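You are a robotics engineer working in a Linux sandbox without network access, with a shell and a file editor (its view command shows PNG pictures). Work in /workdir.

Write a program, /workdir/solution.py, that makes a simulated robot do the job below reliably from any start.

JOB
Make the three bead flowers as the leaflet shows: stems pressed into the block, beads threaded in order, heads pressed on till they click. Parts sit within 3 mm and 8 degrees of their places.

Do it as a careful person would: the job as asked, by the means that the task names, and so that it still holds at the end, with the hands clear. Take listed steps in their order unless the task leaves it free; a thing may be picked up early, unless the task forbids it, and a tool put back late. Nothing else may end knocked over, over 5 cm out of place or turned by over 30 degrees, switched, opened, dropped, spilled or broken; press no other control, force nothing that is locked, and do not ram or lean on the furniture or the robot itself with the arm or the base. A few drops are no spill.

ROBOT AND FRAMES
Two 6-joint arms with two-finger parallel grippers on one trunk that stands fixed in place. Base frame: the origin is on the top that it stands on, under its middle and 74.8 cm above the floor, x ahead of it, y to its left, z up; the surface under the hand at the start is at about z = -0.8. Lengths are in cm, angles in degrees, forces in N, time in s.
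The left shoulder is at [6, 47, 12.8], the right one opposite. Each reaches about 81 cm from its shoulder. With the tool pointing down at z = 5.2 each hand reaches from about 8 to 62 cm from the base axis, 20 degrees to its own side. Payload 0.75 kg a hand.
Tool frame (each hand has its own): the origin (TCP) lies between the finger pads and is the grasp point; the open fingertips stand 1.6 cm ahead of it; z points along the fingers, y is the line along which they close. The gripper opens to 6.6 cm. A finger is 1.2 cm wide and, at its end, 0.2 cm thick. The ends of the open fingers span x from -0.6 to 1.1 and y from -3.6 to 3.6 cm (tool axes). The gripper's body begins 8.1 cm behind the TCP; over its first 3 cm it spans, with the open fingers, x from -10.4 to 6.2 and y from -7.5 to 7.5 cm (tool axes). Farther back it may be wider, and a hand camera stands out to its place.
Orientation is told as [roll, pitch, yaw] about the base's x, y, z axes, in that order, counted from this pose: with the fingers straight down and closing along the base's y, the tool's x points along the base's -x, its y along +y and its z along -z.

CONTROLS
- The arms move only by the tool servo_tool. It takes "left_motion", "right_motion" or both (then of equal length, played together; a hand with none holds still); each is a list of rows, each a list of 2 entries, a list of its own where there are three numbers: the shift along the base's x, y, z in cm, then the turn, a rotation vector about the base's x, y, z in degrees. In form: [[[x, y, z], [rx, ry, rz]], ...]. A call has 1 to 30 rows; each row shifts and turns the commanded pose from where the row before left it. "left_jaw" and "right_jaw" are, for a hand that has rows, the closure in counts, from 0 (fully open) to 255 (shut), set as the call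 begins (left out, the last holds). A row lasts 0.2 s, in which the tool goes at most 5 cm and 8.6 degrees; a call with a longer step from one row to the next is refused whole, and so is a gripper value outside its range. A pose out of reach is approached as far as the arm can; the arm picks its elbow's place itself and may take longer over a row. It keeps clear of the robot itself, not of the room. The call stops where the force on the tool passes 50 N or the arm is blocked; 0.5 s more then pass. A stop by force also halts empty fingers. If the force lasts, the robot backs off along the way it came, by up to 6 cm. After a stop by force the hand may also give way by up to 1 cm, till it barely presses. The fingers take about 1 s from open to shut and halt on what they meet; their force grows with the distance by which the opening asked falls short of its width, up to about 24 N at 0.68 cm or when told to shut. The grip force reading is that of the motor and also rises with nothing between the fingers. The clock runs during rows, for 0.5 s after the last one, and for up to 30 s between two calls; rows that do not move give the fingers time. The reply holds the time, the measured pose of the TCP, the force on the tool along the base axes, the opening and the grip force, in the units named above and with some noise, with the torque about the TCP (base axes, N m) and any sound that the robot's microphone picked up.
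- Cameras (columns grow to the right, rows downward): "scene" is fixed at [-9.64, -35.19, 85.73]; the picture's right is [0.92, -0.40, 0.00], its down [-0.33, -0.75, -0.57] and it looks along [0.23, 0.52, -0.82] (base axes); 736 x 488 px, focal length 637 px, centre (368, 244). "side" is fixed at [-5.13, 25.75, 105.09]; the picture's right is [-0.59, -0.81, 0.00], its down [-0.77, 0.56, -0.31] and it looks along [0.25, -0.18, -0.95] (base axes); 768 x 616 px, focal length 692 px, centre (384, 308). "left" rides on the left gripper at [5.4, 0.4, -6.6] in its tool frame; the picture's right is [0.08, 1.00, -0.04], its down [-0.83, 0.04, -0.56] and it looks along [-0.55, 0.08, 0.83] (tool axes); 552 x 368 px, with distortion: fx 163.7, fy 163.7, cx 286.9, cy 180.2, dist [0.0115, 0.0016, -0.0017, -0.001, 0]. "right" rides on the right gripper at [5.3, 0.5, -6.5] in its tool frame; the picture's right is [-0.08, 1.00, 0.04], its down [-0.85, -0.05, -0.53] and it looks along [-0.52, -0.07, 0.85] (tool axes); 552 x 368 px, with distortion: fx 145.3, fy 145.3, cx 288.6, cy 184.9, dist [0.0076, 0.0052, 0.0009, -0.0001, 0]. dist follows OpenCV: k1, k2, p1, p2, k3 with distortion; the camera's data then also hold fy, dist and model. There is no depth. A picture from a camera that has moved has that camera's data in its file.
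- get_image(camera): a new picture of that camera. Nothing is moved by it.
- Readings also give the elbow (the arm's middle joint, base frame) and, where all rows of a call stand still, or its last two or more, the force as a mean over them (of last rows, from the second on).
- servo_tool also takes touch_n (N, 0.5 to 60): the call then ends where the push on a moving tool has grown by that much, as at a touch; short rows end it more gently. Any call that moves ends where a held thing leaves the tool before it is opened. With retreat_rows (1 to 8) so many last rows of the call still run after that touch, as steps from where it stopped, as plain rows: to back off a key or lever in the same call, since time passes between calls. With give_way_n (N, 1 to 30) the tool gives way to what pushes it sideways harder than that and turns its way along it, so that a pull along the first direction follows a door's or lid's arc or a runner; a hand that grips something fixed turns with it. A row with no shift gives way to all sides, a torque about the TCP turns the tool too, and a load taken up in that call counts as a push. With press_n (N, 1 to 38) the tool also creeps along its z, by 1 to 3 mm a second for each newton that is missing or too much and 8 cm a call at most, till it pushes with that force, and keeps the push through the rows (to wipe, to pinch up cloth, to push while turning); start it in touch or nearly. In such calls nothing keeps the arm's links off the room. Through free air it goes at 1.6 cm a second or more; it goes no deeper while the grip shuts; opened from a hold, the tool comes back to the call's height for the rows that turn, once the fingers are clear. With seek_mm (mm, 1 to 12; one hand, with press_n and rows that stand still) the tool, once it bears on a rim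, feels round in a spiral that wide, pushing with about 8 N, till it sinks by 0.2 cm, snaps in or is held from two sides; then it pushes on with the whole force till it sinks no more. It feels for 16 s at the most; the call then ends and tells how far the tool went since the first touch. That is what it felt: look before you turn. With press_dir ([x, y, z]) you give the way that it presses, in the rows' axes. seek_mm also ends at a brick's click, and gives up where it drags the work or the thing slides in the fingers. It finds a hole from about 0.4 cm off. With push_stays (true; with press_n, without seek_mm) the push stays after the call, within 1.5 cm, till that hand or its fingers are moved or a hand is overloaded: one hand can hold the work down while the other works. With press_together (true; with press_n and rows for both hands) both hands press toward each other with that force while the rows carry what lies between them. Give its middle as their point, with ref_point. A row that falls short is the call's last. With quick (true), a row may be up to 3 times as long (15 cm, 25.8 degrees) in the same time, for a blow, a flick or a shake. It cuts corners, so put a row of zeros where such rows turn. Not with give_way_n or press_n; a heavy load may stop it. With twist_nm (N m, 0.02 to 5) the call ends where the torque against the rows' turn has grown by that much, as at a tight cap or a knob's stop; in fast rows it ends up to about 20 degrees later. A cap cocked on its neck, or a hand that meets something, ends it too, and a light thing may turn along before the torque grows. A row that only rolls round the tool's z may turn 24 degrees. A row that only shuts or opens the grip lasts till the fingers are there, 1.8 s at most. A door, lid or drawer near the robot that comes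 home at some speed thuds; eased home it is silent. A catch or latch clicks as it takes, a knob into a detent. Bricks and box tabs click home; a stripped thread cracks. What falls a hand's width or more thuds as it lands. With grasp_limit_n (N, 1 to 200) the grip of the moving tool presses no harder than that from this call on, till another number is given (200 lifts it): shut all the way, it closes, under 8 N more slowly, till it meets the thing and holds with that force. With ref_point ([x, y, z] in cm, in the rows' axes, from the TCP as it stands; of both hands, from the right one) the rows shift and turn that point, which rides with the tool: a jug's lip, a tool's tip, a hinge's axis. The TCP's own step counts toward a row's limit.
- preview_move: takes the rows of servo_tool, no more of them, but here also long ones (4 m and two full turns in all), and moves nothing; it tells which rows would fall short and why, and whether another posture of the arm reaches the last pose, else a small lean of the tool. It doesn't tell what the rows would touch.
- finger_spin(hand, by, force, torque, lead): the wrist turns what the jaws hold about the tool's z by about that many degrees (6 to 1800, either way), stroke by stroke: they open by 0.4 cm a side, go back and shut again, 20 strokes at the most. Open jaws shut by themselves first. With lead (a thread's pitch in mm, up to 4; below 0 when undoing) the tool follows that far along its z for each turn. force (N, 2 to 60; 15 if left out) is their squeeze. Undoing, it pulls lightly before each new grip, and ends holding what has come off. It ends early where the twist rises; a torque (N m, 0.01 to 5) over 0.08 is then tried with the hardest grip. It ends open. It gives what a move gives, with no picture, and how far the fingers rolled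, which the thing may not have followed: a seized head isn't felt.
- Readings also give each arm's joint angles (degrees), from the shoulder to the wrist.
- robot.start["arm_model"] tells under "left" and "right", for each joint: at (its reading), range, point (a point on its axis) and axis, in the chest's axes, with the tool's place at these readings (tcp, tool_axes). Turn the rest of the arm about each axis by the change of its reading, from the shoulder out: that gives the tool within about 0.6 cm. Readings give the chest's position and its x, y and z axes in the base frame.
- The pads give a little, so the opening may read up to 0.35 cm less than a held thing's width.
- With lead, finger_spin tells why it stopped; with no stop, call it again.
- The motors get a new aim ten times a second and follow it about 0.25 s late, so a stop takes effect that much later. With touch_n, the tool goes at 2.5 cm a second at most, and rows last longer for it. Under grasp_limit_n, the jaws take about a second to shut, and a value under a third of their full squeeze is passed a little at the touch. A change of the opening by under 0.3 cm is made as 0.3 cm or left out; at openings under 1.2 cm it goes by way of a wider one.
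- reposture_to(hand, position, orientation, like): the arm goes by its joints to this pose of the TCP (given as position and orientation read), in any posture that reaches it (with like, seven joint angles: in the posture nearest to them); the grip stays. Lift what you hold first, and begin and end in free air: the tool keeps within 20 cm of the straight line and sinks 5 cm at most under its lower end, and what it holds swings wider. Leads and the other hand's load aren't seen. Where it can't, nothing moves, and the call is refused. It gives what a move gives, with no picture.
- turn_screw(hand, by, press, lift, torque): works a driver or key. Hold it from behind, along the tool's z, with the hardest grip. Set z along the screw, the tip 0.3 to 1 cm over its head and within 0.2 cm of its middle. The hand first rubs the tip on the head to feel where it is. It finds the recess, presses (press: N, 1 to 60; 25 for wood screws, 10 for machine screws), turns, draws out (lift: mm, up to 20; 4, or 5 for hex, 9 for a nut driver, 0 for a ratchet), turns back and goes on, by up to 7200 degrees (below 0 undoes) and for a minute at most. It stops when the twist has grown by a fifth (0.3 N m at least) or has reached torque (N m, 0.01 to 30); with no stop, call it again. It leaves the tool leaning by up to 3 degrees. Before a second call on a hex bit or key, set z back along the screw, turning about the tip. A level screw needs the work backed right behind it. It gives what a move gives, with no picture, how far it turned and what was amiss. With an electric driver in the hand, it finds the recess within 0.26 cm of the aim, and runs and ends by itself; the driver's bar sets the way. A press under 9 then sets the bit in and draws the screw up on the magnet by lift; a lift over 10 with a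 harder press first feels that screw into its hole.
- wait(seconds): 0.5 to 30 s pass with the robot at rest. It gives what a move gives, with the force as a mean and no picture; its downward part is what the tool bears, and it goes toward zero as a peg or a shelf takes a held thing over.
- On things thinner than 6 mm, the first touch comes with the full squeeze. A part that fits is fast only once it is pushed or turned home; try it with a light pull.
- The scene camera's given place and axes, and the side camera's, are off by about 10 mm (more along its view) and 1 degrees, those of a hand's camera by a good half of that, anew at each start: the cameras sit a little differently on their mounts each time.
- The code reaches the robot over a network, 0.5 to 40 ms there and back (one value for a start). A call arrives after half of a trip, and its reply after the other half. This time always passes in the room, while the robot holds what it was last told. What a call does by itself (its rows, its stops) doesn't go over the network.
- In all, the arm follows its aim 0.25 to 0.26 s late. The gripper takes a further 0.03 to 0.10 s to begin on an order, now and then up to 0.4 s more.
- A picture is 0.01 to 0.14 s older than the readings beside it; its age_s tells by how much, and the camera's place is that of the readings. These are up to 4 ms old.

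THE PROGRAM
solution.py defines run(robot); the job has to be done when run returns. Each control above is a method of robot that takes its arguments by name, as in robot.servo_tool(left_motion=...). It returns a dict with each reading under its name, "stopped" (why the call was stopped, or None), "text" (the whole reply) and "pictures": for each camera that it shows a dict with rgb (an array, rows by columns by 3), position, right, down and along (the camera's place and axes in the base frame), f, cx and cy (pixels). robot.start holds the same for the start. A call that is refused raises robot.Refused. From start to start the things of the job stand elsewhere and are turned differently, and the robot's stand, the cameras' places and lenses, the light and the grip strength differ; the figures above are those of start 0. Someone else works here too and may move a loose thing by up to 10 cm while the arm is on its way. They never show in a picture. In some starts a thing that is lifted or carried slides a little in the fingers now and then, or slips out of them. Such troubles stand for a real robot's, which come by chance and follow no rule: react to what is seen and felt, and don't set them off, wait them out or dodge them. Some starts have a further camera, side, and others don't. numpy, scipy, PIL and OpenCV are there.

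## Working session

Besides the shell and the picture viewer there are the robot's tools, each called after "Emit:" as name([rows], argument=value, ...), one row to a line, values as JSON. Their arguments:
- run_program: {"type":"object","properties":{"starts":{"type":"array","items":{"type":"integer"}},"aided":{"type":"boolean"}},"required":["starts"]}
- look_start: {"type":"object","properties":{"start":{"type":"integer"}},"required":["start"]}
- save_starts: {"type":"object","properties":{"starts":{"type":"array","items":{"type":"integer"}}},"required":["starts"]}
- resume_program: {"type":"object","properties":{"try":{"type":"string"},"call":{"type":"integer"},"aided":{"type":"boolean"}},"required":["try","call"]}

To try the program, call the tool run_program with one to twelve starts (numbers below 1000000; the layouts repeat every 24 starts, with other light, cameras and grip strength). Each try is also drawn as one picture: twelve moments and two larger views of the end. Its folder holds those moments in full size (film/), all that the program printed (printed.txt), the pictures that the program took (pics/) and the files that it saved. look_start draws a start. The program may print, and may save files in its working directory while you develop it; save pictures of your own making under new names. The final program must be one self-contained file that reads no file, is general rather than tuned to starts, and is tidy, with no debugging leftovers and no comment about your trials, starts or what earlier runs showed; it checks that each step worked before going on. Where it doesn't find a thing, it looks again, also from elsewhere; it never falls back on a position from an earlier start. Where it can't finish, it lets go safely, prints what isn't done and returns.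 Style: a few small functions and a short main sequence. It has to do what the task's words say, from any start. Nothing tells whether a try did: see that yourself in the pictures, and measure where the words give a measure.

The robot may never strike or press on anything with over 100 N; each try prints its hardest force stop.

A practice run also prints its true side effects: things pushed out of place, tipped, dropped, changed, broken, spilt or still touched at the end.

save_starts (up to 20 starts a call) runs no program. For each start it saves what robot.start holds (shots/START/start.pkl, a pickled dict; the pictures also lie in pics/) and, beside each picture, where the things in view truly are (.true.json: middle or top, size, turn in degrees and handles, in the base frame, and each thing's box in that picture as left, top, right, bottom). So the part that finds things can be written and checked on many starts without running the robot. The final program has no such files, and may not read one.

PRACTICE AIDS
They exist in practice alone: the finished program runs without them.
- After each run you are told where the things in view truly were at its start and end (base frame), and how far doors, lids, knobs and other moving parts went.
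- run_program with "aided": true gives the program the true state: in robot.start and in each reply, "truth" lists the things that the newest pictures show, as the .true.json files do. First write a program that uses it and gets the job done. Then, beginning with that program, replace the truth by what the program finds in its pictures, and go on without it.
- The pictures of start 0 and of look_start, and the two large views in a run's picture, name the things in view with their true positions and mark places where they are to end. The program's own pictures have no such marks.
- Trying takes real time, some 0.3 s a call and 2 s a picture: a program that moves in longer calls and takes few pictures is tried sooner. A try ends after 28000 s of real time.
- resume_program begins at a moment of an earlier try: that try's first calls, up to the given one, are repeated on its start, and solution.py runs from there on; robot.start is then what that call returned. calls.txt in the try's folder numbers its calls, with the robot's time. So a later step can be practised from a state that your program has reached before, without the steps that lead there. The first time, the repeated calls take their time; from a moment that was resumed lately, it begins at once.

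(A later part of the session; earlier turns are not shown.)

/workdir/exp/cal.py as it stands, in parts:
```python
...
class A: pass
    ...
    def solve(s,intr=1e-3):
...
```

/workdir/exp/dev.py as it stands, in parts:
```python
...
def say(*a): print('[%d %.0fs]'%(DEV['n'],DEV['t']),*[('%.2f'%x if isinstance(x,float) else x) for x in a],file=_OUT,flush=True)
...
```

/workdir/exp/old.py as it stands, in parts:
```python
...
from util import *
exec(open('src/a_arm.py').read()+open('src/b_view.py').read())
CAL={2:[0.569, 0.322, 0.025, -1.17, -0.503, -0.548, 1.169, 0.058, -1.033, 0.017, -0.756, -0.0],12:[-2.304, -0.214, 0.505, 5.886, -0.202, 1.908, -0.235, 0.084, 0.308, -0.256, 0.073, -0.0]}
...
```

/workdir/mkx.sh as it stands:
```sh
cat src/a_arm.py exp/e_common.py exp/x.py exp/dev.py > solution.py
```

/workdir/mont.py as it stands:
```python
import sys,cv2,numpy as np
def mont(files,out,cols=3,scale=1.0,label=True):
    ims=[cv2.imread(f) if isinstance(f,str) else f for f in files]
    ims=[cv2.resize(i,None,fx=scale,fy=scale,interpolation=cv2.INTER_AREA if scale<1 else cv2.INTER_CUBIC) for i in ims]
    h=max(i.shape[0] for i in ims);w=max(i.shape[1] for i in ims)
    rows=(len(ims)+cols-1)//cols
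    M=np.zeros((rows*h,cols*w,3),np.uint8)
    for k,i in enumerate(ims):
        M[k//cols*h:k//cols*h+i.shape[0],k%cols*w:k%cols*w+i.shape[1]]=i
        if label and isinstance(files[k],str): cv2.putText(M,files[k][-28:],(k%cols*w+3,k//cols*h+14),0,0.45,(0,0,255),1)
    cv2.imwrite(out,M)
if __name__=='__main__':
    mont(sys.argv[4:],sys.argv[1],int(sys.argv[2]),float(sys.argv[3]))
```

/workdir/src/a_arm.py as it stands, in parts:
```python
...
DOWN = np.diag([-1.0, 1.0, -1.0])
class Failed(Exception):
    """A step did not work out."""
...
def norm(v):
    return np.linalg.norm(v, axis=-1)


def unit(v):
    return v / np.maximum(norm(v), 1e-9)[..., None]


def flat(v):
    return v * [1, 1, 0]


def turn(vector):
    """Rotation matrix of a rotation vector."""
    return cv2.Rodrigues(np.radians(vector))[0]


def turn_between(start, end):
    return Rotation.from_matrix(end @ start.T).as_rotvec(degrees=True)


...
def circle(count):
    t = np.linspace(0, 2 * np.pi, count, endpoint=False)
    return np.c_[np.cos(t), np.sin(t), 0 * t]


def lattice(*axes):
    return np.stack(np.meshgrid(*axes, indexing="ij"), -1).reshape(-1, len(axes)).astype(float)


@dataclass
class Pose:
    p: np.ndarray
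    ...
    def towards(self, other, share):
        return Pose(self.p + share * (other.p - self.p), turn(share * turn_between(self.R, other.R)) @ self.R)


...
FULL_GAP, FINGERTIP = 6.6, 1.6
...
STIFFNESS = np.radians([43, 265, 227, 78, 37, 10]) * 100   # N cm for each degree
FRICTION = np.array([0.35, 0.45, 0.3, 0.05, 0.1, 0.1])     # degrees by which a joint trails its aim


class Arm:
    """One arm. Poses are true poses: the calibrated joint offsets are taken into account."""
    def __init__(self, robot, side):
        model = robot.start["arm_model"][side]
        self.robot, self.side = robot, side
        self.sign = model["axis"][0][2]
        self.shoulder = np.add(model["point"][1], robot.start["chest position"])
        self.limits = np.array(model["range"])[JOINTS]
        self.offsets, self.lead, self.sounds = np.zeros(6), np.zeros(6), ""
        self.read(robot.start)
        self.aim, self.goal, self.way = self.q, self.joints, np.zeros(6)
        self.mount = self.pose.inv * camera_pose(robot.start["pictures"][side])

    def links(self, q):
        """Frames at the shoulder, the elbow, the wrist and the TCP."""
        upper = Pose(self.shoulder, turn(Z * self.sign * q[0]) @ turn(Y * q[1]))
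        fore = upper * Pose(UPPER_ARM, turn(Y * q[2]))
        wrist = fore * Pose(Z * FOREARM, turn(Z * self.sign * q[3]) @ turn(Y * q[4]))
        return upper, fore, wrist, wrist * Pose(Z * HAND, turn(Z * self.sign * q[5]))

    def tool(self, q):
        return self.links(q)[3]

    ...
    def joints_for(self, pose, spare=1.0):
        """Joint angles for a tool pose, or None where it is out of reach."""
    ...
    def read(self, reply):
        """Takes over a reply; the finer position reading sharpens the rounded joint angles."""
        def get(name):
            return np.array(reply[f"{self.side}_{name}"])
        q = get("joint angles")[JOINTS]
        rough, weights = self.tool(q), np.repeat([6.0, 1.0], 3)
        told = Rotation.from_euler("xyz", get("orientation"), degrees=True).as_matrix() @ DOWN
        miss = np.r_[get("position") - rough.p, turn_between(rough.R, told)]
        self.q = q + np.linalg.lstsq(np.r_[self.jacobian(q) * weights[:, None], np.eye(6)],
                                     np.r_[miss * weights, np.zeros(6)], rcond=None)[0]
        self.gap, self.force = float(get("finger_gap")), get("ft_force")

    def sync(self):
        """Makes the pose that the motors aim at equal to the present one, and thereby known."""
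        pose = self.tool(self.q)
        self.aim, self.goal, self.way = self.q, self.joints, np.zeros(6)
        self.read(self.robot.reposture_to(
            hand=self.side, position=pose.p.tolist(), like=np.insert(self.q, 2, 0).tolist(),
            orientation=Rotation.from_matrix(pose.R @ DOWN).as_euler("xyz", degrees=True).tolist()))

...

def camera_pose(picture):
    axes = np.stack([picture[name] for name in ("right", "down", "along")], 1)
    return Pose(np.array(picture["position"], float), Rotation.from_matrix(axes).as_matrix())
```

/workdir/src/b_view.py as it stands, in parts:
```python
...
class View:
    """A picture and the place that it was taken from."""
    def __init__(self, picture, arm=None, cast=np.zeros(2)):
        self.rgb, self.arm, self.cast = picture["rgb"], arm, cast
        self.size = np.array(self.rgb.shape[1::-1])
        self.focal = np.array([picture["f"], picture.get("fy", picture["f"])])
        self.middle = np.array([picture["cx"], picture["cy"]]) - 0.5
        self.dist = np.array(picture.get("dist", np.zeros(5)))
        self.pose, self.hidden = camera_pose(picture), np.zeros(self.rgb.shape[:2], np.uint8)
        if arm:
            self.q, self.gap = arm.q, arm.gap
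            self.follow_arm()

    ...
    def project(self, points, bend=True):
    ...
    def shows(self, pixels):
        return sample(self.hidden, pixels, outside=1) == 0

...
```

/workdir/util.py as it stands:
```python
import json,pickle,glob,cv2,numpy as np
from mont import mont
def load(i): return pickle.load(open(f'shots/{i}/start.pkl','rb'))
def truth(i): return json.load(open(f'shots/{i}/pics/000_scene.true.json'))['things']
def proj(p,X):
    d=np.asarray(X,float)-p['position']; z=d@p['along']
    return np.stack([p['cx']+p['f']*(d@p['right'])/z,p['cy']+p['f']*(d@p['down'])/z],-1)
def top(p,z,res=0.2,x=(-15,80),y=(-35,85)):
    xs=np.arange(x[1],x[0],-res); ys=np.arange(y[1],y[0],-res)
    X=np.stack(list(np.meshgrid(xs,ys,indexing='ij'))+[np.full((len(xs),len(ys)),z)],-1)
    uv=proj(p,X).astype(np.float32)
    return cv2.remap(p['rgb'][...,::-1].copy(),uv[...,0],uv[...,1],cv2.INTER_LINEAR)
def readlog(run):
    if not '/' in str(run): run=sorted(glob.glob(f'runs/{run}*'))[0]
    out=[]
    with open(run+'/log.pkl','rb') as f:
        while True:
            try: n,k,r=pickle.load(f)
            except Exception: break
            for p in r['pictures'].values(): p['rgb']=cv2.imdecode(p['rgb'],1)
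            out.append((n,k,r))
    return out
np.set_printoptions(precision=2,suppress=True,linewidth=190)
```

View /workdir/tmp/m.png

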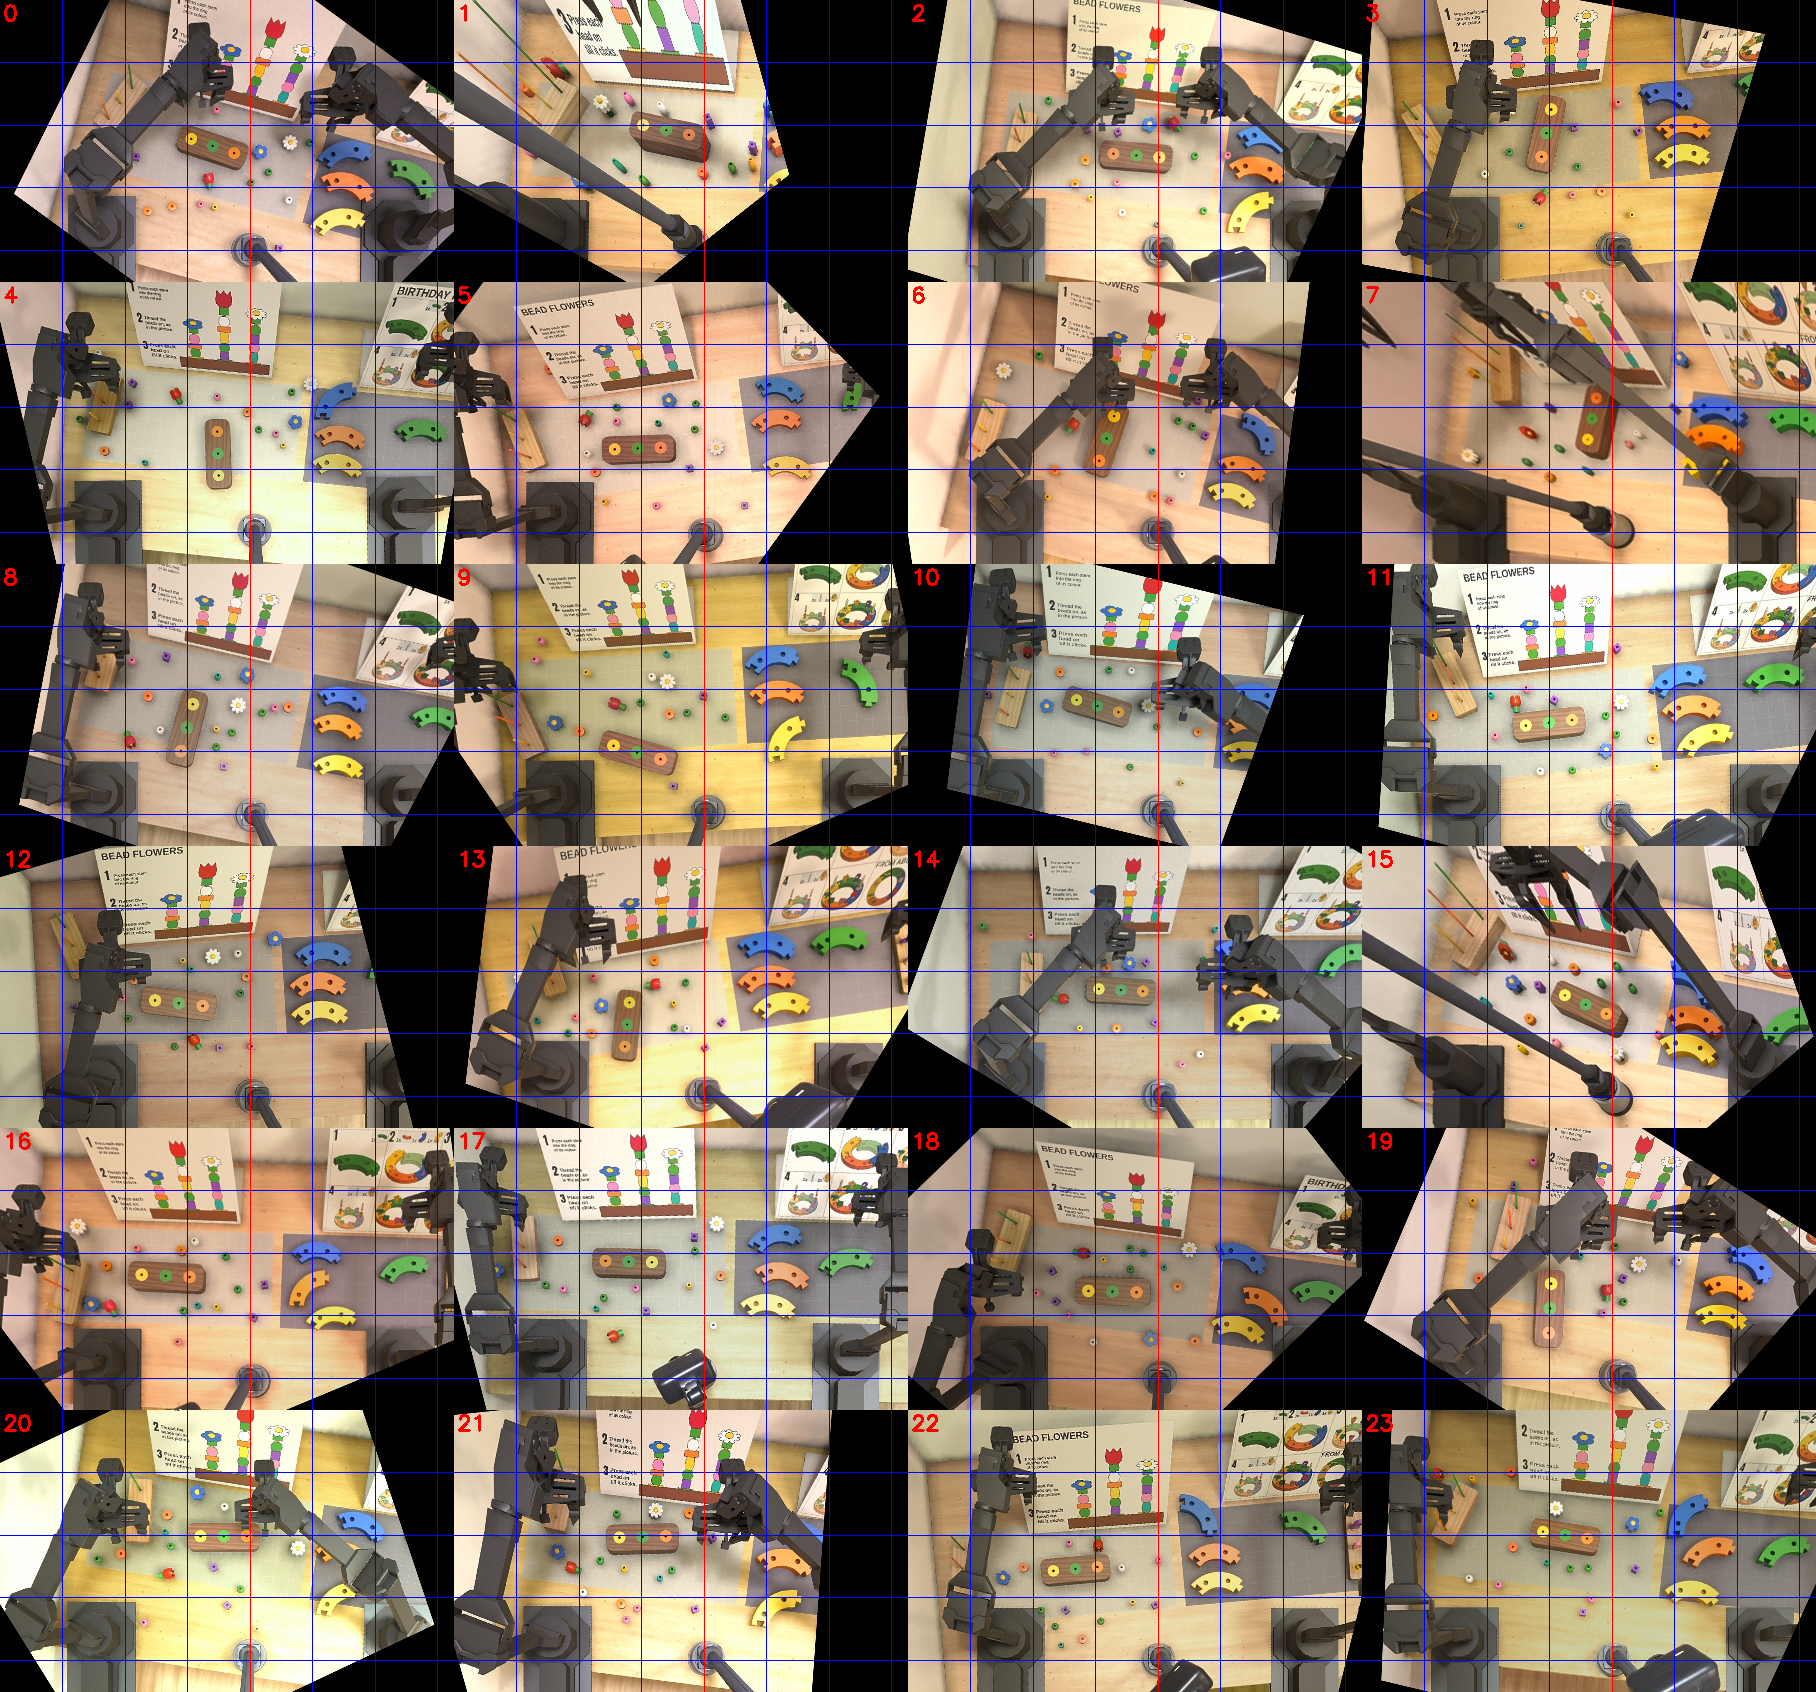

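```bash
cd /workdir && python3 - <<'E'
s=open('src/a_arm.py').read()
a=s.index('    def sync(');b=s.index('def camera_pose')
s=s[:a]+'''    def forget_aim(self):
        self.aim, self.goal, self.way, self.lead = self.q, self.joints, np.zeros(6), np.zeros(6)

    def sync(self):
        """Makes the pose that the motors aim at equal to the present one, and thereby known."""
        pose = self.tool(self.q)
        self.forget_aim()
        self.read(self.robot.reposture_to(
            hand=self.side, position=pose.p.tolist(), like=np.insert(self.q, 2, 0).tolist(),
            orientation=Rotation.from_matrix(pose.R @ DOWN).as_euler("xyz", degrees=True).tolist()))

    def rows_to(self, q):
        """Rows that turn the joints evenly to q, aiming beyond it by their friction and sag."""
        self.way = np.clip(self.way + (q - self.goal) / 0.04, -1, 1)
        sag = SAG + SAG_PER_CM * norm(flat(self.links(q)[2].p - self.shoulder))
        start, self.aim, self.goal = self.aim, q - self.offsets + self.lead + FRICTION * self.way - sag, q
        count = 1
        while True:
            poses = [self.tool(between) for between in np.linspace(start, self.aim, count + 1)]
            rows = np.array([[b.p - a.p, turn_between(a.R, b.R)] for a, b in zip(poses, poses[1:])])
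            load = np.max(norm(rows) / ROW_LIMITS)
            if load <= 1:
                return rows.tolist()
            count = int(np.ceil(count * load))

    def play(self, path, gap=None):
        """Sends the joints through a list of postures; gap sets the opening of the fingers first."""
        jaw = {} if gap is None else {f"{self.side}_jaw": int(np.clip(255 * (1 - gap / FULL_GAP), 0, 255))}
        rows = [row for q in path for row in self.rows_to(q)]
        for first in range(0, len(rows), 30):
            reply = self.robot.servo_tool(**{f"{self.side}_motion": rows[first:first + 30]}, **jaw)
            self.read(reply)
            if reply["stopped"]:
                self.forget_aim()
                raise Failed(reply["stopped"])

    def grip(self, gap):
        self.play([self.goal] * 3, gap)

    def postures(self, start, end, step):
        """Joint angles along a straight line of the tool; None for those out of reach."""
        count = int(max(norm(end.p - start.p), norm(turn_between(start.R, end.R)) / 2) / step) + 1
        return [self.joints_for(start.towards(end, (i + 1) / count), 0) for i in range(count)]

    def line(self, pose, step=3.0, gap=None):
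        path = self.postures(self.tool(self.goal), pose, step)
        if any(q is None for q in path):
            raise Failed(f"out of the {self.side} arm's reach")
        self.play(path, gap)

    def steer(self, point, gain=0.7):
        """Learns by how much a point of the tool misses its place. The wrist, which sticks least, mends it sideways."""
        pose, jacobian = self.pose, self.jacobian(self.joints)
        miss = np.clip(self.tool(self.goal)(point) - pose(point), -0.7, 0.7) * gain
        moves = jacobian[:3] + np.cross(np.radians(jacobian[3:].T), pose.R @ point).T
        self.lead = self.lead + damped_solve(jacobian, [0, 0, 0.7 * miss[2], 0, 0, 0])
        self.lead[3:5] += damped_solve(moves[:2, 3:5], miss[:2])

    def sink(self, pose, point=np.zeros(3), steps=4):
        """Comes down onto a pose in short steps, so that no joint sticks or reverses, and steers on the way."""
        self.line(pose + steps * SINK_STEP * Z, 2)
        for left in range(steps - 1, -1, -1):
            self.steer(point)
            self.line(pose + left * SINK_STEP * Z)

    def press(self, pose, force):
        """Bends the soft joints just so far that the tool at this pose pushes straight down with that force."""
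        q = self.joints_for(pose, 0)
        q = q + np.degrees(self.jacobian(q)[2] * -force) / STIFFNESS
        self.play(np.linspace(self.goal, q, 3)[1:])


'''+s[b:]
s=s.replace('''        self.offsets, self.lead, self.sounds = np.zeros(6), np.zeros(6), ""
        self.read(robot.start)
        self.aim, self.goal, self.way = self.q, self.joints, np.zeros(6)
''','''        self.offsets = np.zeros(6)
        self.read(robot.start)
        self.forget_aim()
''')
s=s.replace('''        self.gap, self.force = float(get("finger_gap")), get("ft_force")
''','''        self.gap, self.push, self.heard = float(get("finger_gap")), get("ft_force")[2], str(reply.get("heard"))
''')
s=s.replace('''trails its aim
''','''trails its aim
SAG, SAG_PER_CM = np.array([0, 0, 0.25, 0, 0.15, 0]), np.array([0, 0.025, 0, 0, 0, 0])
ROW_LIMITS, SINK_STEP = np.array([4.5, 8.3]), 0.4
''')
s=s.replace('''@dataclass
class Pose''','''def damped_solve(matrix, target, damping=0.06):
    return np.linalg.solve(matrix.T @ matrix + damping**2 * np.eye(matrix.shape[1]), matrix.T @ target)


@dataclass
class Pose''')
s=s.replace('''def camera_pose''','''def tool_pose(position, yaw, tilt):
    """The tool with its camera looking towards the yaw and its fingers tilted that way from straight down."""
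    return Pose(np.array(position, float), turn(Z * yaw) @ turn(-Y * tilt) @ DOWN)


def camera_pose''')
open('src/a_arm.py','w').write(s)
E
cat > tmp/o.py <<'E'
import sys;sys.path.insert(0,'.')
from util import *
exec(open('src/a_arm.py').read())
class Rb: start=load(2)
T={"left":[(35,37,25,10,25),(32,38,25,70,5),(30,26,24,110,-5),(33,14,24,55,0),(26,12,25,0,25),(32,5,24,-15,5),(28,3,25,-70,20),(20,12,24,-100,0),(34,22,25,-70,0),(29,33,24,-120,12),(31,37,25,-30,0)],
"right":[(30,-28,24,105,10),(34,-18,25,40,22),(30,-5,25,75,0),(23,-8,25,5,20),(32,-7,24,-50,0),(23,-12,24,-110,5),(32,-22,24,-45,-10),(29,-37,25,20,0)]}
for s in T:
    A=Arm(Rb,s)
    for t in T[s]:
        q=A.joints_for(tool_pose(t[:3],*t[3:])); print(t,q,A.links(q)[0](30*Z))
for i in range(24):
    s=load(i);print(i,s['left_position'],s['left_orientation'][2],s['right_position'],s['right_orientation'][2])
E
python3 tmp/o.py
```

```text
(35, 37, 25, 10, 25) [ 29.04 -23.19 112.43 -16.3   71.57  41.6 ] [-4.33 52.75 40.37]
(32, 38, 25, 70, 5) [ 22.76 -15.74 102.64  -5.    93.33  92.48] [-1.51 50.17 41.66]
(30, 26, 24, 110, -5) [ 39.63 -10.49  99.48   2.53  86.7  149.58] [ 1.79 50.5  42.29]
(33, 14, 24, 55, 0) [ 50.73  13.62  69.81  -0.    96.58 105.73] [10.47 41.55 41.95]
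(26, 12, 25, 0, 25) [ 71.74   1.78  87.24 -23.83  83.29  72.95] [ 6.29 46.14 42.78]
(32, 5, 24, -15, 5) [ 59.67  27.25  48.93  -3.57 100.25  43.93] [12.94 35.16 39.46]
(28, 3, 25, -70, 20) [62.39 13.08 70.96  2.67 76.13 -7.8 ] [ 9.15 41.   42.01]
(20, 12, 24, -100, 0) [ 68.21   3.47  83.47  -0.    93.07 -31.79] [ 6.67 45.34 42.74]
(34, 22, 25, -70, 0) [ 41.78   3.28  81.79  -0.    94.93 -28.22] [ 7.28 45.88 42.74]
(29, 33, 24, -120, 12) [ 22.57 -16.56 105.98  11.91  92.1  -97.15] [-1.9  50.3  41.55]
(31, 37, 25, -30, 0) [ 21.84 -16.89 103.53  -0.    93.35  -8.16] [-2.09 50.26 41.5 ]
(30, -28, 24, 105, 10) [ 32.12 -12.35 101.77   9.56  87.65 -73.03] [  0.56 -50.39  42.1 ]
(34, -18, 25, 40, 22) [47.35 -5.85 95.31 -2.95 68.73  7.89] [  3.93 -49.23  42.63]
(30, -5, 25, 75, 0) [ 60.24  28.79  44.23   0.   106.99 -14.76] [ 13.17 -34.44  39.08]
(23, -8, 25, 5, 20) [ 75.13   7.42  78.74 -18.79  86.95  70.  ] [  6.99 -43.23  42.54]
(32, -7, 24, -50, 0) [ 56.96  25.93  50.94   0.   103.13 106.96] [ 13.15 -35.98  39.77]Traceback (most recent call last):
  File "/workdir/tmp/o.py", line 10, in <module>
    q=A.joints_for(tool_pose(t[:3],*t[3:])); print(t,q,A.links(q)[0](30*Z))
                                                       ~~~~~~~^^^
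  File "<string>", line 126, in links
TypeError: 'NoneType' object is not subscriptable
```

```bash
cd /workdir && sed -i 's/(23,-12,24,-110,5)/(23,-12,24,-95,5)/; s/(35,37,25,10,25)/(37,37,24,10,22)/' tmp/o.py && python3 tmp/o.py | tail -27 && cat > exp/x.py <<'E'
TOURS={"left":[(37,37,24,10,22),(32,38,25,70,5),(30,26,24,110,-5),(33,14,24,55,0),(26,12,25,0,25),(32,5,24,-15,5),(28,3,25,-70,20),(20,12,24,-100,0),(34,22,25,-70,0),(29,33,24,-120,12),(31,37,25,-30,0)],
"right":[(30,-28,24,105,10),(34,-18,25,40,22),(30,-5,25,75,0),(23,-8,25,5,20),(32,-7,24,-50,0),(23,-12,24,-95,5),(32,-22,24,-45,-10),(29,-37,25,20,0)]}
def run(robot):
    L,R=Arm(robot,'left'),Arm(robot,'right')
    L.sync();R.sync()
    go=lambda A,t:A.play([A.joints_for(tool_pose(t[:3],*t[3:]))],6.6)
    go(R,TOURS['right'][-1])
    for A in L,R:
        for t in TOURS[A.side]:
            go(A,t); say(A.side,A.joints-A.goal,A.way); robot.get_image(camera=A.side)
E
sh mkx.sh
```

```text
(23, -12, 24, -95, 5) [ 64.96   9.1   76.25  -1.73  99.35 159.75] [  8.01 -42.68  42.41]
(32, -22, 24, -45, -10) [38.37  0.67 87.5   9.95 92.95 83.78] [  6.28 -46.76  42.79]
(29, -37, 25, 20, 0) [ 23.46 -20.37 106.56   0.    93.81   3.46] [ -3.58 -51.14  40.91]
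0 [37.23, 18.96, 21.04] -0.3 [32.76, -12.76, 20.99] 0.5
1 [32.55, 26.25, 23.88] -0.1 [28.65, -0.39, 21.03] 0.6
2 [28.83, 20.7, 31.39] -0.2 [34.36, -7.06, 21.43] 0.5
3 [32.24, 37.02, 28.81] 0.0 [39.42, -46.96, 20.16] -0.1
4 [34.85, 37.6, 26.2] -0.1 [39.42, -46.96, 20.16] -0.1
5 [31.26, 48.11, 31.85] 0.0 [39.41, -46.98, 20.16] 0.4
6 [30.38, 18.16, 28.26] -0.2 [34.18, -8.09, 21.45] 0.5
7 [29.96, 29.27, 28.26] -0.1 [34.79, -4.81, 21.04] 0.5
8 [35.63, 39.31, 28.2] 0.0 [39.43, -47.0, 20.19] -0.2
9 [31.66, 49.27, 24.46] 0.0 [39.44, -46.89, 20.16] 0.6
10 [40.34, 38.01, 26.26] -0.1 [28.75, 0.16, 21.1] 0.6
11 [36.59, 45.36, 27.59] 0.1 [39.43, -46.95, 20.13] 0.4
12 [32.35, 37.67, 31.59] 0.1 [39.44, -46.95, 20.19] 0.1
13 [29.36, 33.98, 26.77] 0.0 [39.42, -47.03, 20.18] -0.2
14 [36.68, 19.99, 21.33] -0.1 [27.68, -7.82, 27.01] 0.5
15 [35.22, 39.28, 31.85] 0.0 [28.57, -1.13, 20.97] 0.6
16 [27.15, 42.64, 27.69] 0.0 [39.43, -46.99, 20.2] -0.3
17 [31.02, 47.95, 32.83] -0.1 [39.45, -46.97, 20.15] 0.3
18 [27.88, 36.91, 29.52] 0.0 [39.45, -46.94, 20.2] 0.5
19 [29.33, 19.82, 31.0] -0.1 [34.31, -7.41, 20.97] 0.5
20 [30.02, 29.24, 31.46] -0.1 [34.91, -3.91, 21.42] 0.6
21 [28.72, 38.27, 30.79] -0.1 [28.63, 1.12, 20.97] 0.6
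22 [37.43, 40.25, 29.93] 0.0 [39.46, -46.95, 20.2] -0.2
23 [31.19, 48.5, 26.43] 0.1 [39.41, -46.89, 20.13] 0.6
```

Emit:
run_program(starts=[48,49,51,52])

```text
start 48: the program ran to its end; ended at 43 s after 41 calls; force stops 0; side effects: none; picture: runs/021_start48/film.png
truly, at the start (base frame, cm): flower block middle [32.2, 12.3, 0.8], turned -107.0 degrees; round bead middle [21.5, -0.4, 0.3], turned 167.0 degrees; disc bead middle [13.6, 24.7, -0.2], turned -56.0 degrees; round bead middle [44.3, 11.0, 0.3], turned 152.0 degrees; cube bead middle [0.7, -9.6, 0.2], turned -97.0 degrees; round bead middle [24.9, -5.9, 0.3], turned -177.0 degrees; barrel bead middle [13.4, 11.3, 0.5], turned -71.0 degrees; disc bead middle [12.1, 32.5, -0.2], turned -151.0 degrees; round bead middle [16.1, -12.4, 0.3], turned 88.0 degrees; barrel bead middle [47.4, 20.3, 0.5], turned -8.0 degrees; round bead middle [14.4, 15.7, 0.3], turned 86.0 degrees; cube bead middle [29.2, 36.4, 0.2], turned 78.0 degrees; round bead middle [34.4, -19.0, 0.3], turned -108.0 degrees; short stem middle [45.5, 41.3, 4.4], turned -24.0 degrees; forget-me-not head middle [31.0, -3.0, 0.7], turned -91.0 degrees; long stem middle [50.4, 37.6, 6.7], turned -126.0 degrees
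truly, at the end (base frame, cm): flower block middle [32.2, 12.3, 0.8], turned -107.0 degrees; round bead middle [21.5, -0.4, 0.3], turned 167.0 degrees; disc bead middle [13.6, 24.7, -0.2], turned -56.0 degrees; round bead middle [44.3, 11.0, 0.3], turned 152.0 degrees; cube bead middle [0.7, -9.6, 0.2], turned -97.0 degrees; round bead middle [24.9, -5.9, 0.3], turned -177.0 degrees; barrel bead middle [13.4, 11.3, 0.5], turned -71.0 degrees; disc bead middle [12.1, 32.5, -0.2], turned -151.0 degrees; round bead middle [16.1, -12.4, 0.3], turned 88.0 degrees; barrel bead middle [47.4, 20.3, 0.5], turned -8.0 degrees; round bead middle [14.4, 15.7, 0.3], turned 86.0 degrees; cube bead middle [29.2, 36.4, 0.2], turned 78.0 degrees; round bead middle [34.4, -19.0, 0.3], turned -108.0 degrees; short stem middle [45.5, 41.3, 4.4], turned -24.0 degrees; forget-me-not head middle [31.0, -3.0, 0.7], turned -91.0 degrees; long stem middle [50.4, 37.6, 6.7], turned -126.0 degrees

start 49: the program ran to its end; ended at 43 s after 41 calls; force stops 0; side effects: none; picture: runs/021_start49/film.png
truly, at the start (base frame, cm): flower block middle [35.5, 9.1, 1.1], turned -101.0 degrees; round bead middle [27.0, -9.6, 0.5], turned -15.0 degrees; disc bead middle [25.7, 0.0, 0.1], turned -36.0 degrees; round bead middle [48.7, 23.0, 0.5], turned 5.0 degrees; cube bead middle [33.5, -16.0, 0.5], turned -13.0 degrees; round bead middle [13.3, 17.9, 0.5], turned -160.0 degrees; barrel bead middle [27.9, -15.9, 0.8], turned -102.0 degrees; disc bead middle [51.6, 55.1, 0.1], turned -91.0 degrees; round bead middle [45.6, 12.4, 0.5], turned 154.0 degrees; barrel bead middle [26.7, 25.2, 0.8], turned 25.0 degrees; round bead middle [31.1, 53.1, 0.5], turned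 -109.0 degrees; cube bead middle [41.9, -2.2, 0.5], turned -154.0 degrees; round bead middle [22.5, 17.9, 0.5], turned -20.0 degrees; short stem middle [42.4, 44.0, 4.5], turned 129.0 degrees; forget-me-not head middle [21.3, 36.1, 0.9], turned -173.0 degrees; long stem middle [47.4, 41.1, 6.8], turned -119.0 degrees
truly, at the end (base frame, cm): flower block middle [35.5, 9.1, 1.1], turned -101.0 degrees; round bead middle [27.0, -9.6, 0.5], turned -15.0 degrees; disc bead middle [25.7, 0.0, 0.1], turned -36.0 degrees; round bead middle [48.7, 23.0, 0.5], turned 5.0 degrees; cube bead middle [33.5, -16.0, 0.5], turned -13.0 degrees; round bead middle [13.3, 17.9, 0.5], turned -160.0 degrees; barrel bead middle [27.9, -15.9, 0.8], turned -102.0 degrees; disc bead middle [51.6, 55.1, 0.1], turned -91.0 degrees; round bead middle [45.6, 12.4, 0.5], turned 154.0 degrees; barrel bead middle [26.7, 25.2, 0.8], turned 25.0 degrees; round bead middle [31.1, 53.1, 0.5], turned -109.0 degrees; cube bead middle [41.9, -2.2, 0.5], turned -154.0 degrees; round bead middle [22.5, 17.9, 0.5], turned -20.0 degrees; short stem middle [42.4, 44.0, 4.5], turned 129.0 degrees; forget-me-not head middle [21.3, 36.1, 0.9], turned -173.0 degrees; long stem middle [47.4, 41.1, 6.8], turned -119.0 degrees

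start 51: the program ran to its end; ended at 41 s after 41 calls; force stops 0; side effects: none; picture: runs/021_start51/film.png
truly, at the start (base frame, cm): flower block middle [36.2, 21.4, 0.9], turned 168.0 degrees; round bead middle [40.3, 40.3, 0.3], turned 8.0 degrees; disc bead middle [18.4, 3.7, -0.2], turned -74.0 degrees; round bead middle [46.2, -1.4, 0.3], turned 96.0 degrees; cube bead middle [37.3, -7.8, 0.2], turned 119.0 degrees; round bead middle [26.2, 11.4, 0.3], turned 149.0 degrees; barrel bead middle [10.8, -5.4, 0.5], turned 93.0 degrees; disc bead middle [18.2, 60.7, -0.2], turned -39.0 degrees; round bead middle [23.9, 40.8, 0.3], turned 11.0 degrees; barrel bead middle [7.5, 29.3, 0.5], turned 154.0 degrees; round bead middle [17.2, 13.1, 0.3], turned 142.0 degrees; cube bead middle [38.7, 12.4, 0.2], turned 10.0 degrees; round bead middle [30.9, 33.0, 0.3], turned -64.0 degrees; short stem middle [29.8, 55.5, 4.6], turned -80.0 degrees; forget-me-not head middle [36.4, 47.1, 0.7], turned -136.0 degrees; long stem middle [41.2, 61.9, 7.1], turned -60.0 degrees
truly, at the end (base frame, cm): flower block middle [36.2, 21.4, 0.9], turned 168.0 degrees; round bead middle [40.3, 40.3, 0.3], turned 8.0 degrees; disc bead middle [18.4, 3.7, -0.2], turned -74.0 degrees; round bead middle [46.2, -1.4, 0.3], turned 96.0 degrees; cube bead middle [37.3, -7.8, 0.2], turned 119.0 degrees; round bead middle [26.2, 11.4, 0.3], turned 149.0 degrees; barrel bead middle [10.8, -5.4, 0.5], turned 93.0 degrees; disc bead middle [18.2, 60.7, -0.2], turned -39.0 degrees; round bead middle [23.9, 40.8, 0.3], turned 11.0 degrees; barrel bead middle [7.5, 29.3, 0.5], turned 154.0 degrees; round bead middle [17.2, 13.1, 0.3], turned 142.0 degrees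; cube bead middle [38.7, 12.4, 0.2], turned 10.0 degrees; round bead middle [30.9, 33.0, 0.3], turned -64.0 degrees; short stem middle [29.8, 55.5, 4.6], turned -80.0 degrees; forget-me-not head middle [36.4, 47.1, 0.7], turned -136.0 degrees; long stem middle [41.2, 61.9, 7.1], turned -60.0 degrees

start 52: the program ran to its end; ended at 41 s after 41 calls; force stops 0; side effects: none; picture: runs/021_start52/film.png
truly, at the start (base frame, cm): flower block middle [24.2, 11.1, 1.2], turned 1.0 degrees; round bead middle [36.3, 55.5, 0.7], turned 165.0 degrees; disc bead middle [38.0, 1.9, 0.3], turned 169.0 degrees; round bead middle [30.8, -7.2, 0.7], turned -48.0 degrees; cube bead middle [40.8, 39.8, 0.7], turned 3.0 degrees; round bead middle [32.2, -1.8, 0.7], turned -133.0 degrees; barrel bead middle [26.9, -9.4, 1.0], turned 45.0 degrees; disc bead middle [26.2, 47.8, 0.3], turned -108.0 degrees; round bead middle [57.3, 49.1, 0.7], turned 83.0 degrees; barrel bead middle [22.1, 34.7, 1.0], turned -83.0 degrees; round bead middle [42.8, 11.3, 0.7], turned 4.0 degrees; cube bead middle [47.6, 38.3, 0.7], turned -33.0 degrees; round bead middle [44.0, -12.4, 0.7], turned -134.0 degrees; short stem middle [35.3, 48.5, 4.7], turned 34.0 degrees; forget-me-not head middle [34.1, -13.5, 1.1], turned -19.0 degrees; long stem middle [46.5, 45.4, 7.0], turned -105.0 degrees
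truly, at the end (base frame, cm): flower block middle [24.2, 11.1, 1.2], turned 1.0 degrees; round bead middle [36.3, 55.5, 0.7], turned 165.0 degrees; disc bead middle [38.0, 1.9, 0.3], turned 169.0 degrees; round bead middle [30.8, -7.2, 0.7], turned -48.0 degrees; cube bead middle [40.8, 39.8, 0.7], turned 3.0 degrees; round bead middle [32.2, -1.8, 0.7], turned -133.0 degrees; barrel bead middle [26.9, -9.4, 1.0], turned 45.0 degrees; disc bead middle [26.2, 47.8, 0.3], turned -108.0 degrees; round bead middle [57.3, 49.1, 0.7], turned 83.0 degrees; barrel bead middle [22.1, 34.7, 1.0], turned -83.0 degrees; round bead middle [42.8, 11.3, 0.7], turned 4.0 degrees; cube bead middle [47.6, 38.3, 0.7], turned -33.0 degrees; round bead middle [44.0, -12.4, 0.7], turned -134.0 degrees; short stem middle [35.3, 48.5, 4.7], turned 34.0 degrees; forget-me-not head middle [34.1, -13.5, 1.1], turned -19.0 degrees; long stem middle [46.5, 45.4, 7.0], turned -105.0 degrees
```

```bash
cd /workdir; ls runs | tail -4; cat runs/021_start48/out.txt; grep -h "real time\|!!" runs/021*/out.txt
```

```text
021_start48
021_start49
021_start51
021_start52
[4 5s] left [-0.25  0.13 -0.1   0.43 -0.05 -0.12] [-1. -1.  1. -1. -1. -1.]
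[6 7s] left [-0.18 -0.02  0.53  0.06 -0.21 -0.66] [-1.  1. -1.  1.  1.  1.]
[8 9s] left [-0.13 -0.12  0.42 -0.   -0.08 -0.92] [ 1.  1. -1.  1. -1.  1.]
[10 11s] left [ 0.   -0.21  0.46  0.08 -0.16  0.29] [ 1.  1. -1. -1.  1. -1.]
[12 13s] left [-0.12  0.13 -0.17  0.65  0.08  0.2 ] [ 1. -1.  1. -1. -1. -1.]
[14 14s] left [-0.19 -0.72  1.25 -0.27 -0.47  0.48] [-1.  1. -1.  1.  1. -1.]
[16 17s] left [-0.02  0.2  -0.01  0.02  0.38  0.32] [ 1. -1.  1.  1. -1. -1.]
[18 18s] left [ 0.    0.07 -0.02  0.07 -0.06  0.44] [ 1. -1.  1. -1.  1. -1.]
[20 20s] left [-0.37 -0.17  0.56 -0.18 -0.05 -0.44] [-1. -1. -1. -1.  1.  1.]
[22 22s] left [-0.11 -0.33  0.17 -0.17 -0.32  0.28] [-1. -1.  1.  1. -1. -1.]
[24 25s] left [-0.07 -0.29  0.47 -0.17  0.02 -0.21] [-1. -1. -1. -1.  1.  1.]
[26 27s] right [ 0.17 -0.02  0.43 -0.17 -0.01  0.21] [ 1.  1. -1.  1. -1. -1.]
[28 30s] right [ 0.09 -0.09  0.49  0.14  0.1  -0.46] [ 1.  1. -1. -1. -1.  1.]
[30 32s] right [ 0.23 -0.57  1.14 -0.27 -0.49  0.15] [ 1.  1. -1.  1.  1. -1.]
[32 34s] right [-0.08  0.11  0.07  0.47 -0.1  -0.47] [ 1. -1.  1. -1. -1.  1.]
[34 36s] right [-0.23 -0.25  0.33 -0.04  0.01 -0.35] [-1.  1. -1.  1.  1.  1.]
[36 38s] right [ 0.02  0.09  0.03  0.16 -0.37 -0.5 ] [ 1. -1.  1. -1. -1.  1.]
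[38 40s] right [ 0.   -0.17  0.04 -0.34 -0.35  0.65] [-1. -1.  1.  1. -1. -1.]
[40 43s] right [ 0.   -0.38  0.22  0.19 -0.21  0.37] [-1. -1.  1. -1.  1. -1.]
[41 43s] real time 43.12 cpu 0.90
[41 43s] real time 43.12 cpu 0.90
[41 43s] real time 41.26 cpu 0.92
[41 41s] real time 39.66 cpu 0.84
[41 41s] real time 41.69 cpu 0.92
```

```bash
cd /workdir
cat > tmp/o.py <<'E'
import sys;sys.path.insert(0,'.')
from util import *
exec(open('src/a_arm.py').read())
L=readlog('runs/021_start51')
class Rb: start=L[0][2]
A={s:Arm(Rb,s) for s in('left','right')};ims=[]
for n,k,r in L[1:]:
    if n=='get_image':
        a=A[k['camera']];p=r['pictures'][a.side];c=camera_pose(p);m=a.pose*a.mount
        if len(ims)<6: print(c.p-m.p,turn_between(m.R,c.R),p.get('age_s'),p['position'],p['right'])
        ims.append(p['rgb'][...,::-1])
    else:
        for a in A.values(): a.read(r)
print(r.keys(),p.keys(),repr(p['position']),p['right'].tolist())
mont(ims,'tmp/m.png',5,.65)
E
python3 tmp/o.py
```

```text
[ 0.03  0.01 -0.  ] [-0.01 -0.07  0.03] 0.134 [30.35 36.17 28.34] [-0.15  0.99 -0.02]
[ 0.04 -0.01 -0.04] [-0.01 -0.07  0.01] 0.131 [29.83 33.43 30.66] [-0.93  0.36 -0.01]
[ 0.01  0.   -0.02] [ 0.07 -0.1  -0.  ] 0.127 [30.81 22.21 30.61] [-0.94 -0.33 -0.02]
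[ 0.03 -0.01 -0.  ] [-0.04 -0.11 -0.03] 0.134 [29.97 10.66 30.31] [-0.82  0.58 -0.01]
[ 0.02 -0.    0.01] [-0.02 -0.01 -0.03] 0.131 [19.03 12.28 28.9 ] [ 0.01  1.   -0.01]
[ 0.03 -0.02  0.  ] [0.01 0.   0.04] 0.137 [27.33  6.91 29.92] [ 0.26  0.97 -0.01]
dict_keys(['stopped', 'text', 'taken', 'pictures']) dict_keys(['position', 'right', 'down', 'along', 'f', 'cx', 'cy', 'fy', 'dist', 'model', 'age_s', 'rgb']) array([ 24.52, -38.69,  31.84]) [-0.2537, 0.9663, -0.0424]
```

View /workdir/tmp/m.png

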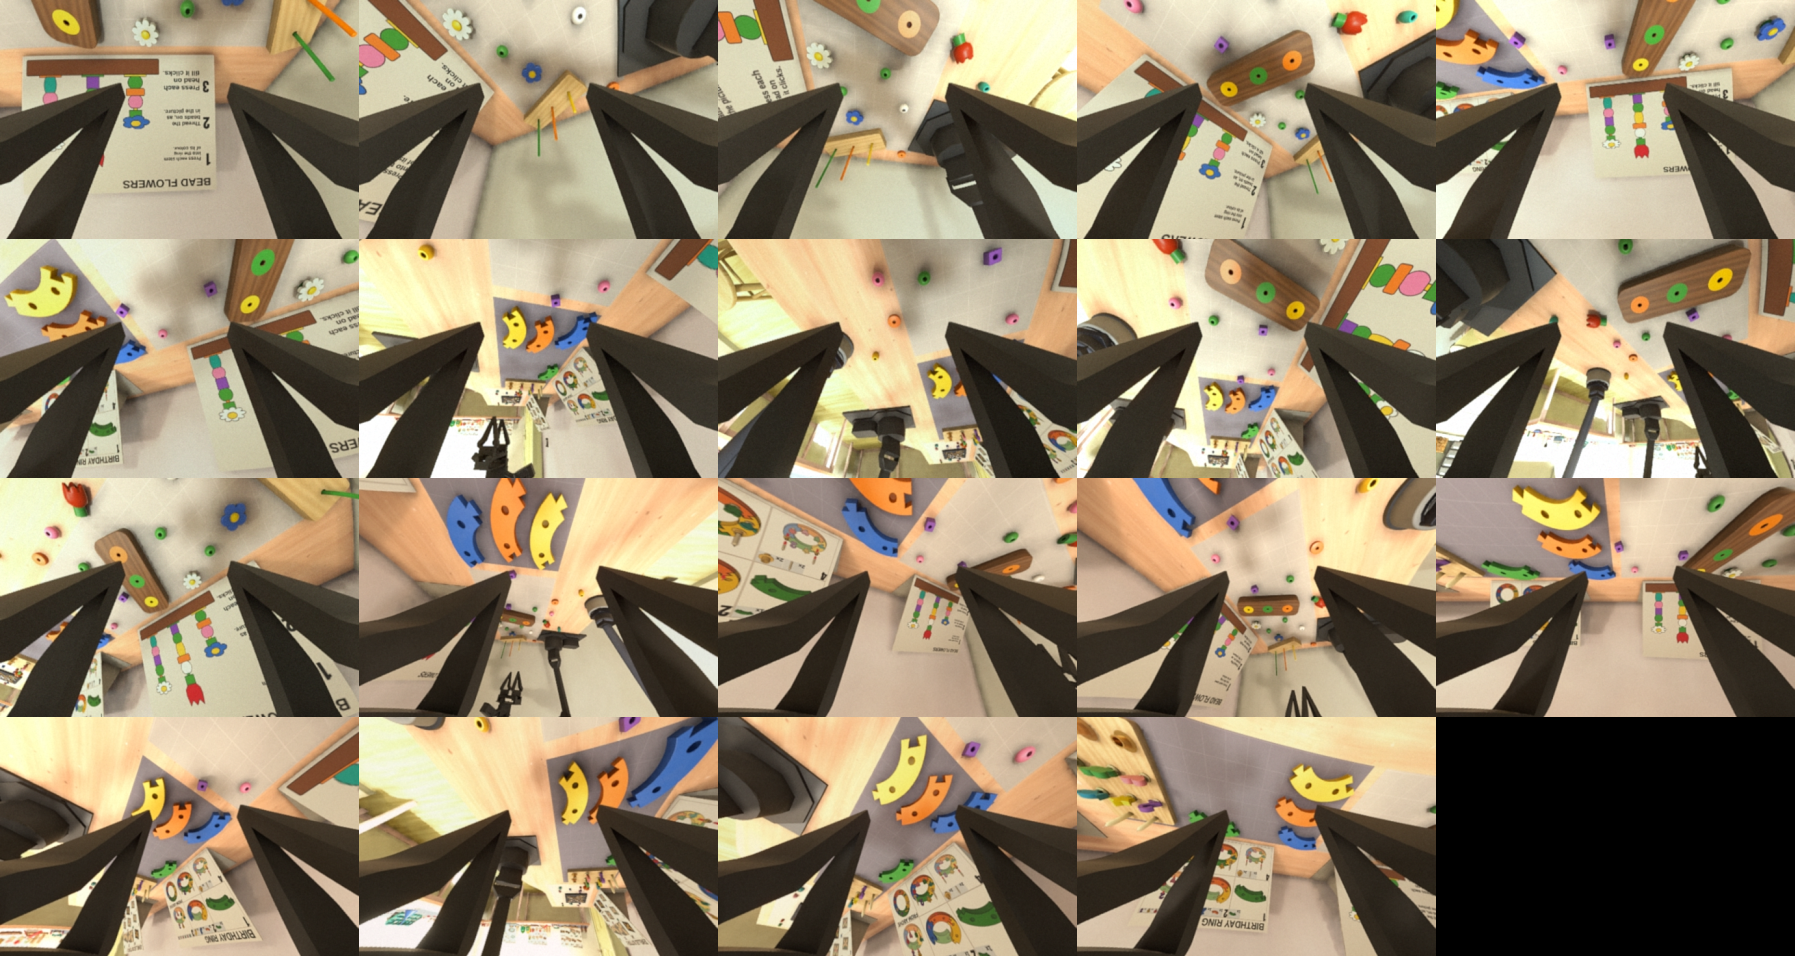

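```bash
cd /workdir && python3 - <<'E'
s=open('src/a_arm.py').read()
s=s.replace('self.mount = self.pose.inv','self.mount = self.told_mount = self.pose.inv')
open('src/a_arm.py','w').write(s)
s=open('src/b_view.py').read()
s=s.replace("self.q, self.gap = arm.q, arm.gap","self.q, self.gap = arm.joints_for(self.pose * arm.told_mount.inv, -4.9), arm.gap")
open('src/b_view.py','w').write(s)
E
cat > tmp/o.py <<'E'
import sys;sys.path.insert(0,'.')
from util import *
exec(open('src/a_arm.py').read()+open('src/b_view.py').read())
P=np.array([t['centre'] for i in range(24) for t in truth(i)])
G=lattice(np.arange(-4,72,2.),np.arange(-30,72,2.),[0.5]);d=np.sort(norm(flat(G[:,None]-P)),1);W=np.where(d[:,0]<8,1,0)*np.where(d[:,4]<8,1,.5);G=G[W>0];W=W[W>0]
cams={}
for s in('left','right'):
    fs=[load(i)['pictures'][s]['f'] for i in range(24)];cams[s]=[]
    for i in np.argsort(fs)[[-1,-6]]:
        class Rb: start=load(int(i))
        a=Arm(Rb,s);cams[s].append(View(Rb.start['pictures'][s],a))
hand=np.array([[x,y,z] for x,y,z in[(-11,0,-9),(-11,0,-14),(6.2,0,-7),(0,7.5,-7),(0,-7.5,-7),(0,3.6,1.6),(0,-3.6,1.6),(0,0,-23)]])
def see(s,t):
    T=tool_pose(t[:3],*t[3:]);a=cams[s][0].arm;q=a.joints_for(T,12)
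    if q is None or abs(q[5])>160 or abs(a.links(q)[0](30*Z)[1])>51.5: return
    H=T(hand)
    if H[:,2].min()<21.5 or (H[:,0]-.25*(H[:,2]-20)).max()>43 or H[:,1].max()>50 or norm(H[:,:2]).min()<12 or H[:,1].min()<(-12 if s=='left' else -50) or (s=='right' and H[:,1].max()>14): return
    out=[]
    for v in cams[s]:
        v.pose=T*v.arm.mount;d=G-v.pose.p;ok=np.ones(len(G),bool)
        for o in circle(4)*1.5: ok&=v.shows(v.project(G+o))
        out.append(ok*(d@v.pose.axis>1)*(-unit(d)[:,2])*30/norm(d))
    return np.array(out)
T={"left":[(37,37,24,10,22),(32,38,25,70,5),(30,38,24,120,-5),(30,26,24,110,-5),(33,14,24,55,0),(26,12,25,0,25),(32,5,24,-15,5),(28,3,25,-70,20),(20,12,24,-100,0),(34,22,25,-70,0),(29,33,24,-120,12),(31,37,25,-30,0)],
"right":[(30,-28,24,105,10),(34,-18,25,40,22),(30,-5,25,75,0),(23,-8,25,5,20),(32,-7,24,-50,0),(23,-12,24,-95,5),(32,-22,24,-45,-10),(29,-37,25,20,0)]}
items=[[s,np.array(t,float)] for s in T for t in T[s]];T0=[t.copy() for s,t in items]
S=[see(*it) for it in items];S=[np.zeros((2,len(G)))-.01 if x is None else x for x in S]
def score(S,items):
    s=np.sort(np.array(S),0)[::-1];q=np.maximum(s[0]*.5+s[1]+s[2]+.7*s[3],0)
    return (np.log(q+.15)*W).sum()/W.sum()+s[-1].min()*100-sum(.004*((t[3]-u[3])/20)**2+.004*((t[4]-u[4])/15)**2+.002*(norm(t[:2]-u[:2])/8)**2 for (s,t),u in zip(items,T0))
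rng=np.random.default_rng(0);best=score(S,items);print(best)
for it in range(9000):
    k=rng.integers(len(items))
    if k in(11,19): continue
    t=np.round(items[k][1]+rng.normal(0,1,5)*[3,3,2,12,7]*rng.choice([.4,1,2]))
    if t[2]>32 or abs(t[4])>30: continue
    x=see(items[k][0],t)
    if x is None: continue
    S2=S[:k]+[x]+S[k+1:];I2=items[:k]+[[items[k][0],t]]+items[k+1:];sc=score(S2,I2)
    if sc>best: best,S,items=sc,S2,I2
print(best)
for s in T: print(s,[tuple(int(x) for x in t) for u,t in items if u==s])
ims=[]
for c in(0,1):
    im=np.zeros((440,560,3),np.uint8);n=(np.array(S)[:,c]>.25).sum(0)
    for g,m in zip(G,n): cv2.putText(im,str(m),(int((75-g[1])*5),int((78-g[0])*5)),0,.3,(0,0,255) if m<2 else (255,255,255))
    for g in P: cv2.circle(im,(int((75-g[1])*5),int((78-g[0])*5)),2,(0,255,0),-1)
    ims.append(im)
mont(ims,'tmp/m.png',2)
E
time python3 tmp/o.py
```

```text
1.418818221475408
1.6206409275336655
left [(40, 41, 26, 33, 13), (37, 41, 25, 67, 8), (30, 39, 24, 113, -4), (34, 36, 25, 106, -9), (31, 22, 24, 62, -8), (13, 15, 24, 10, 3), (37, 7, 24, -22, 6), (21, 5, 24, -71, 4), (16, 16, 24, -108, -13), (34, 20, 24, -76, -7), (35, 38, 24, -120, -3), (31, 37, 25, -30, 0)]
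right [(29, -23, 24, 99, 6), (39, -13, 24, 41, 14), (26, -2, 24, 79, -2), (15, -5, 24, 18, -8), (35, -5, 24, -56, -12), (23, -12, 24, -96, -2), (36, -16, 24, -44, -9), (29, -37, 25, 20, 0)]
real	0m7.062s
user	0m7.136s
sys	0m0.103s
```

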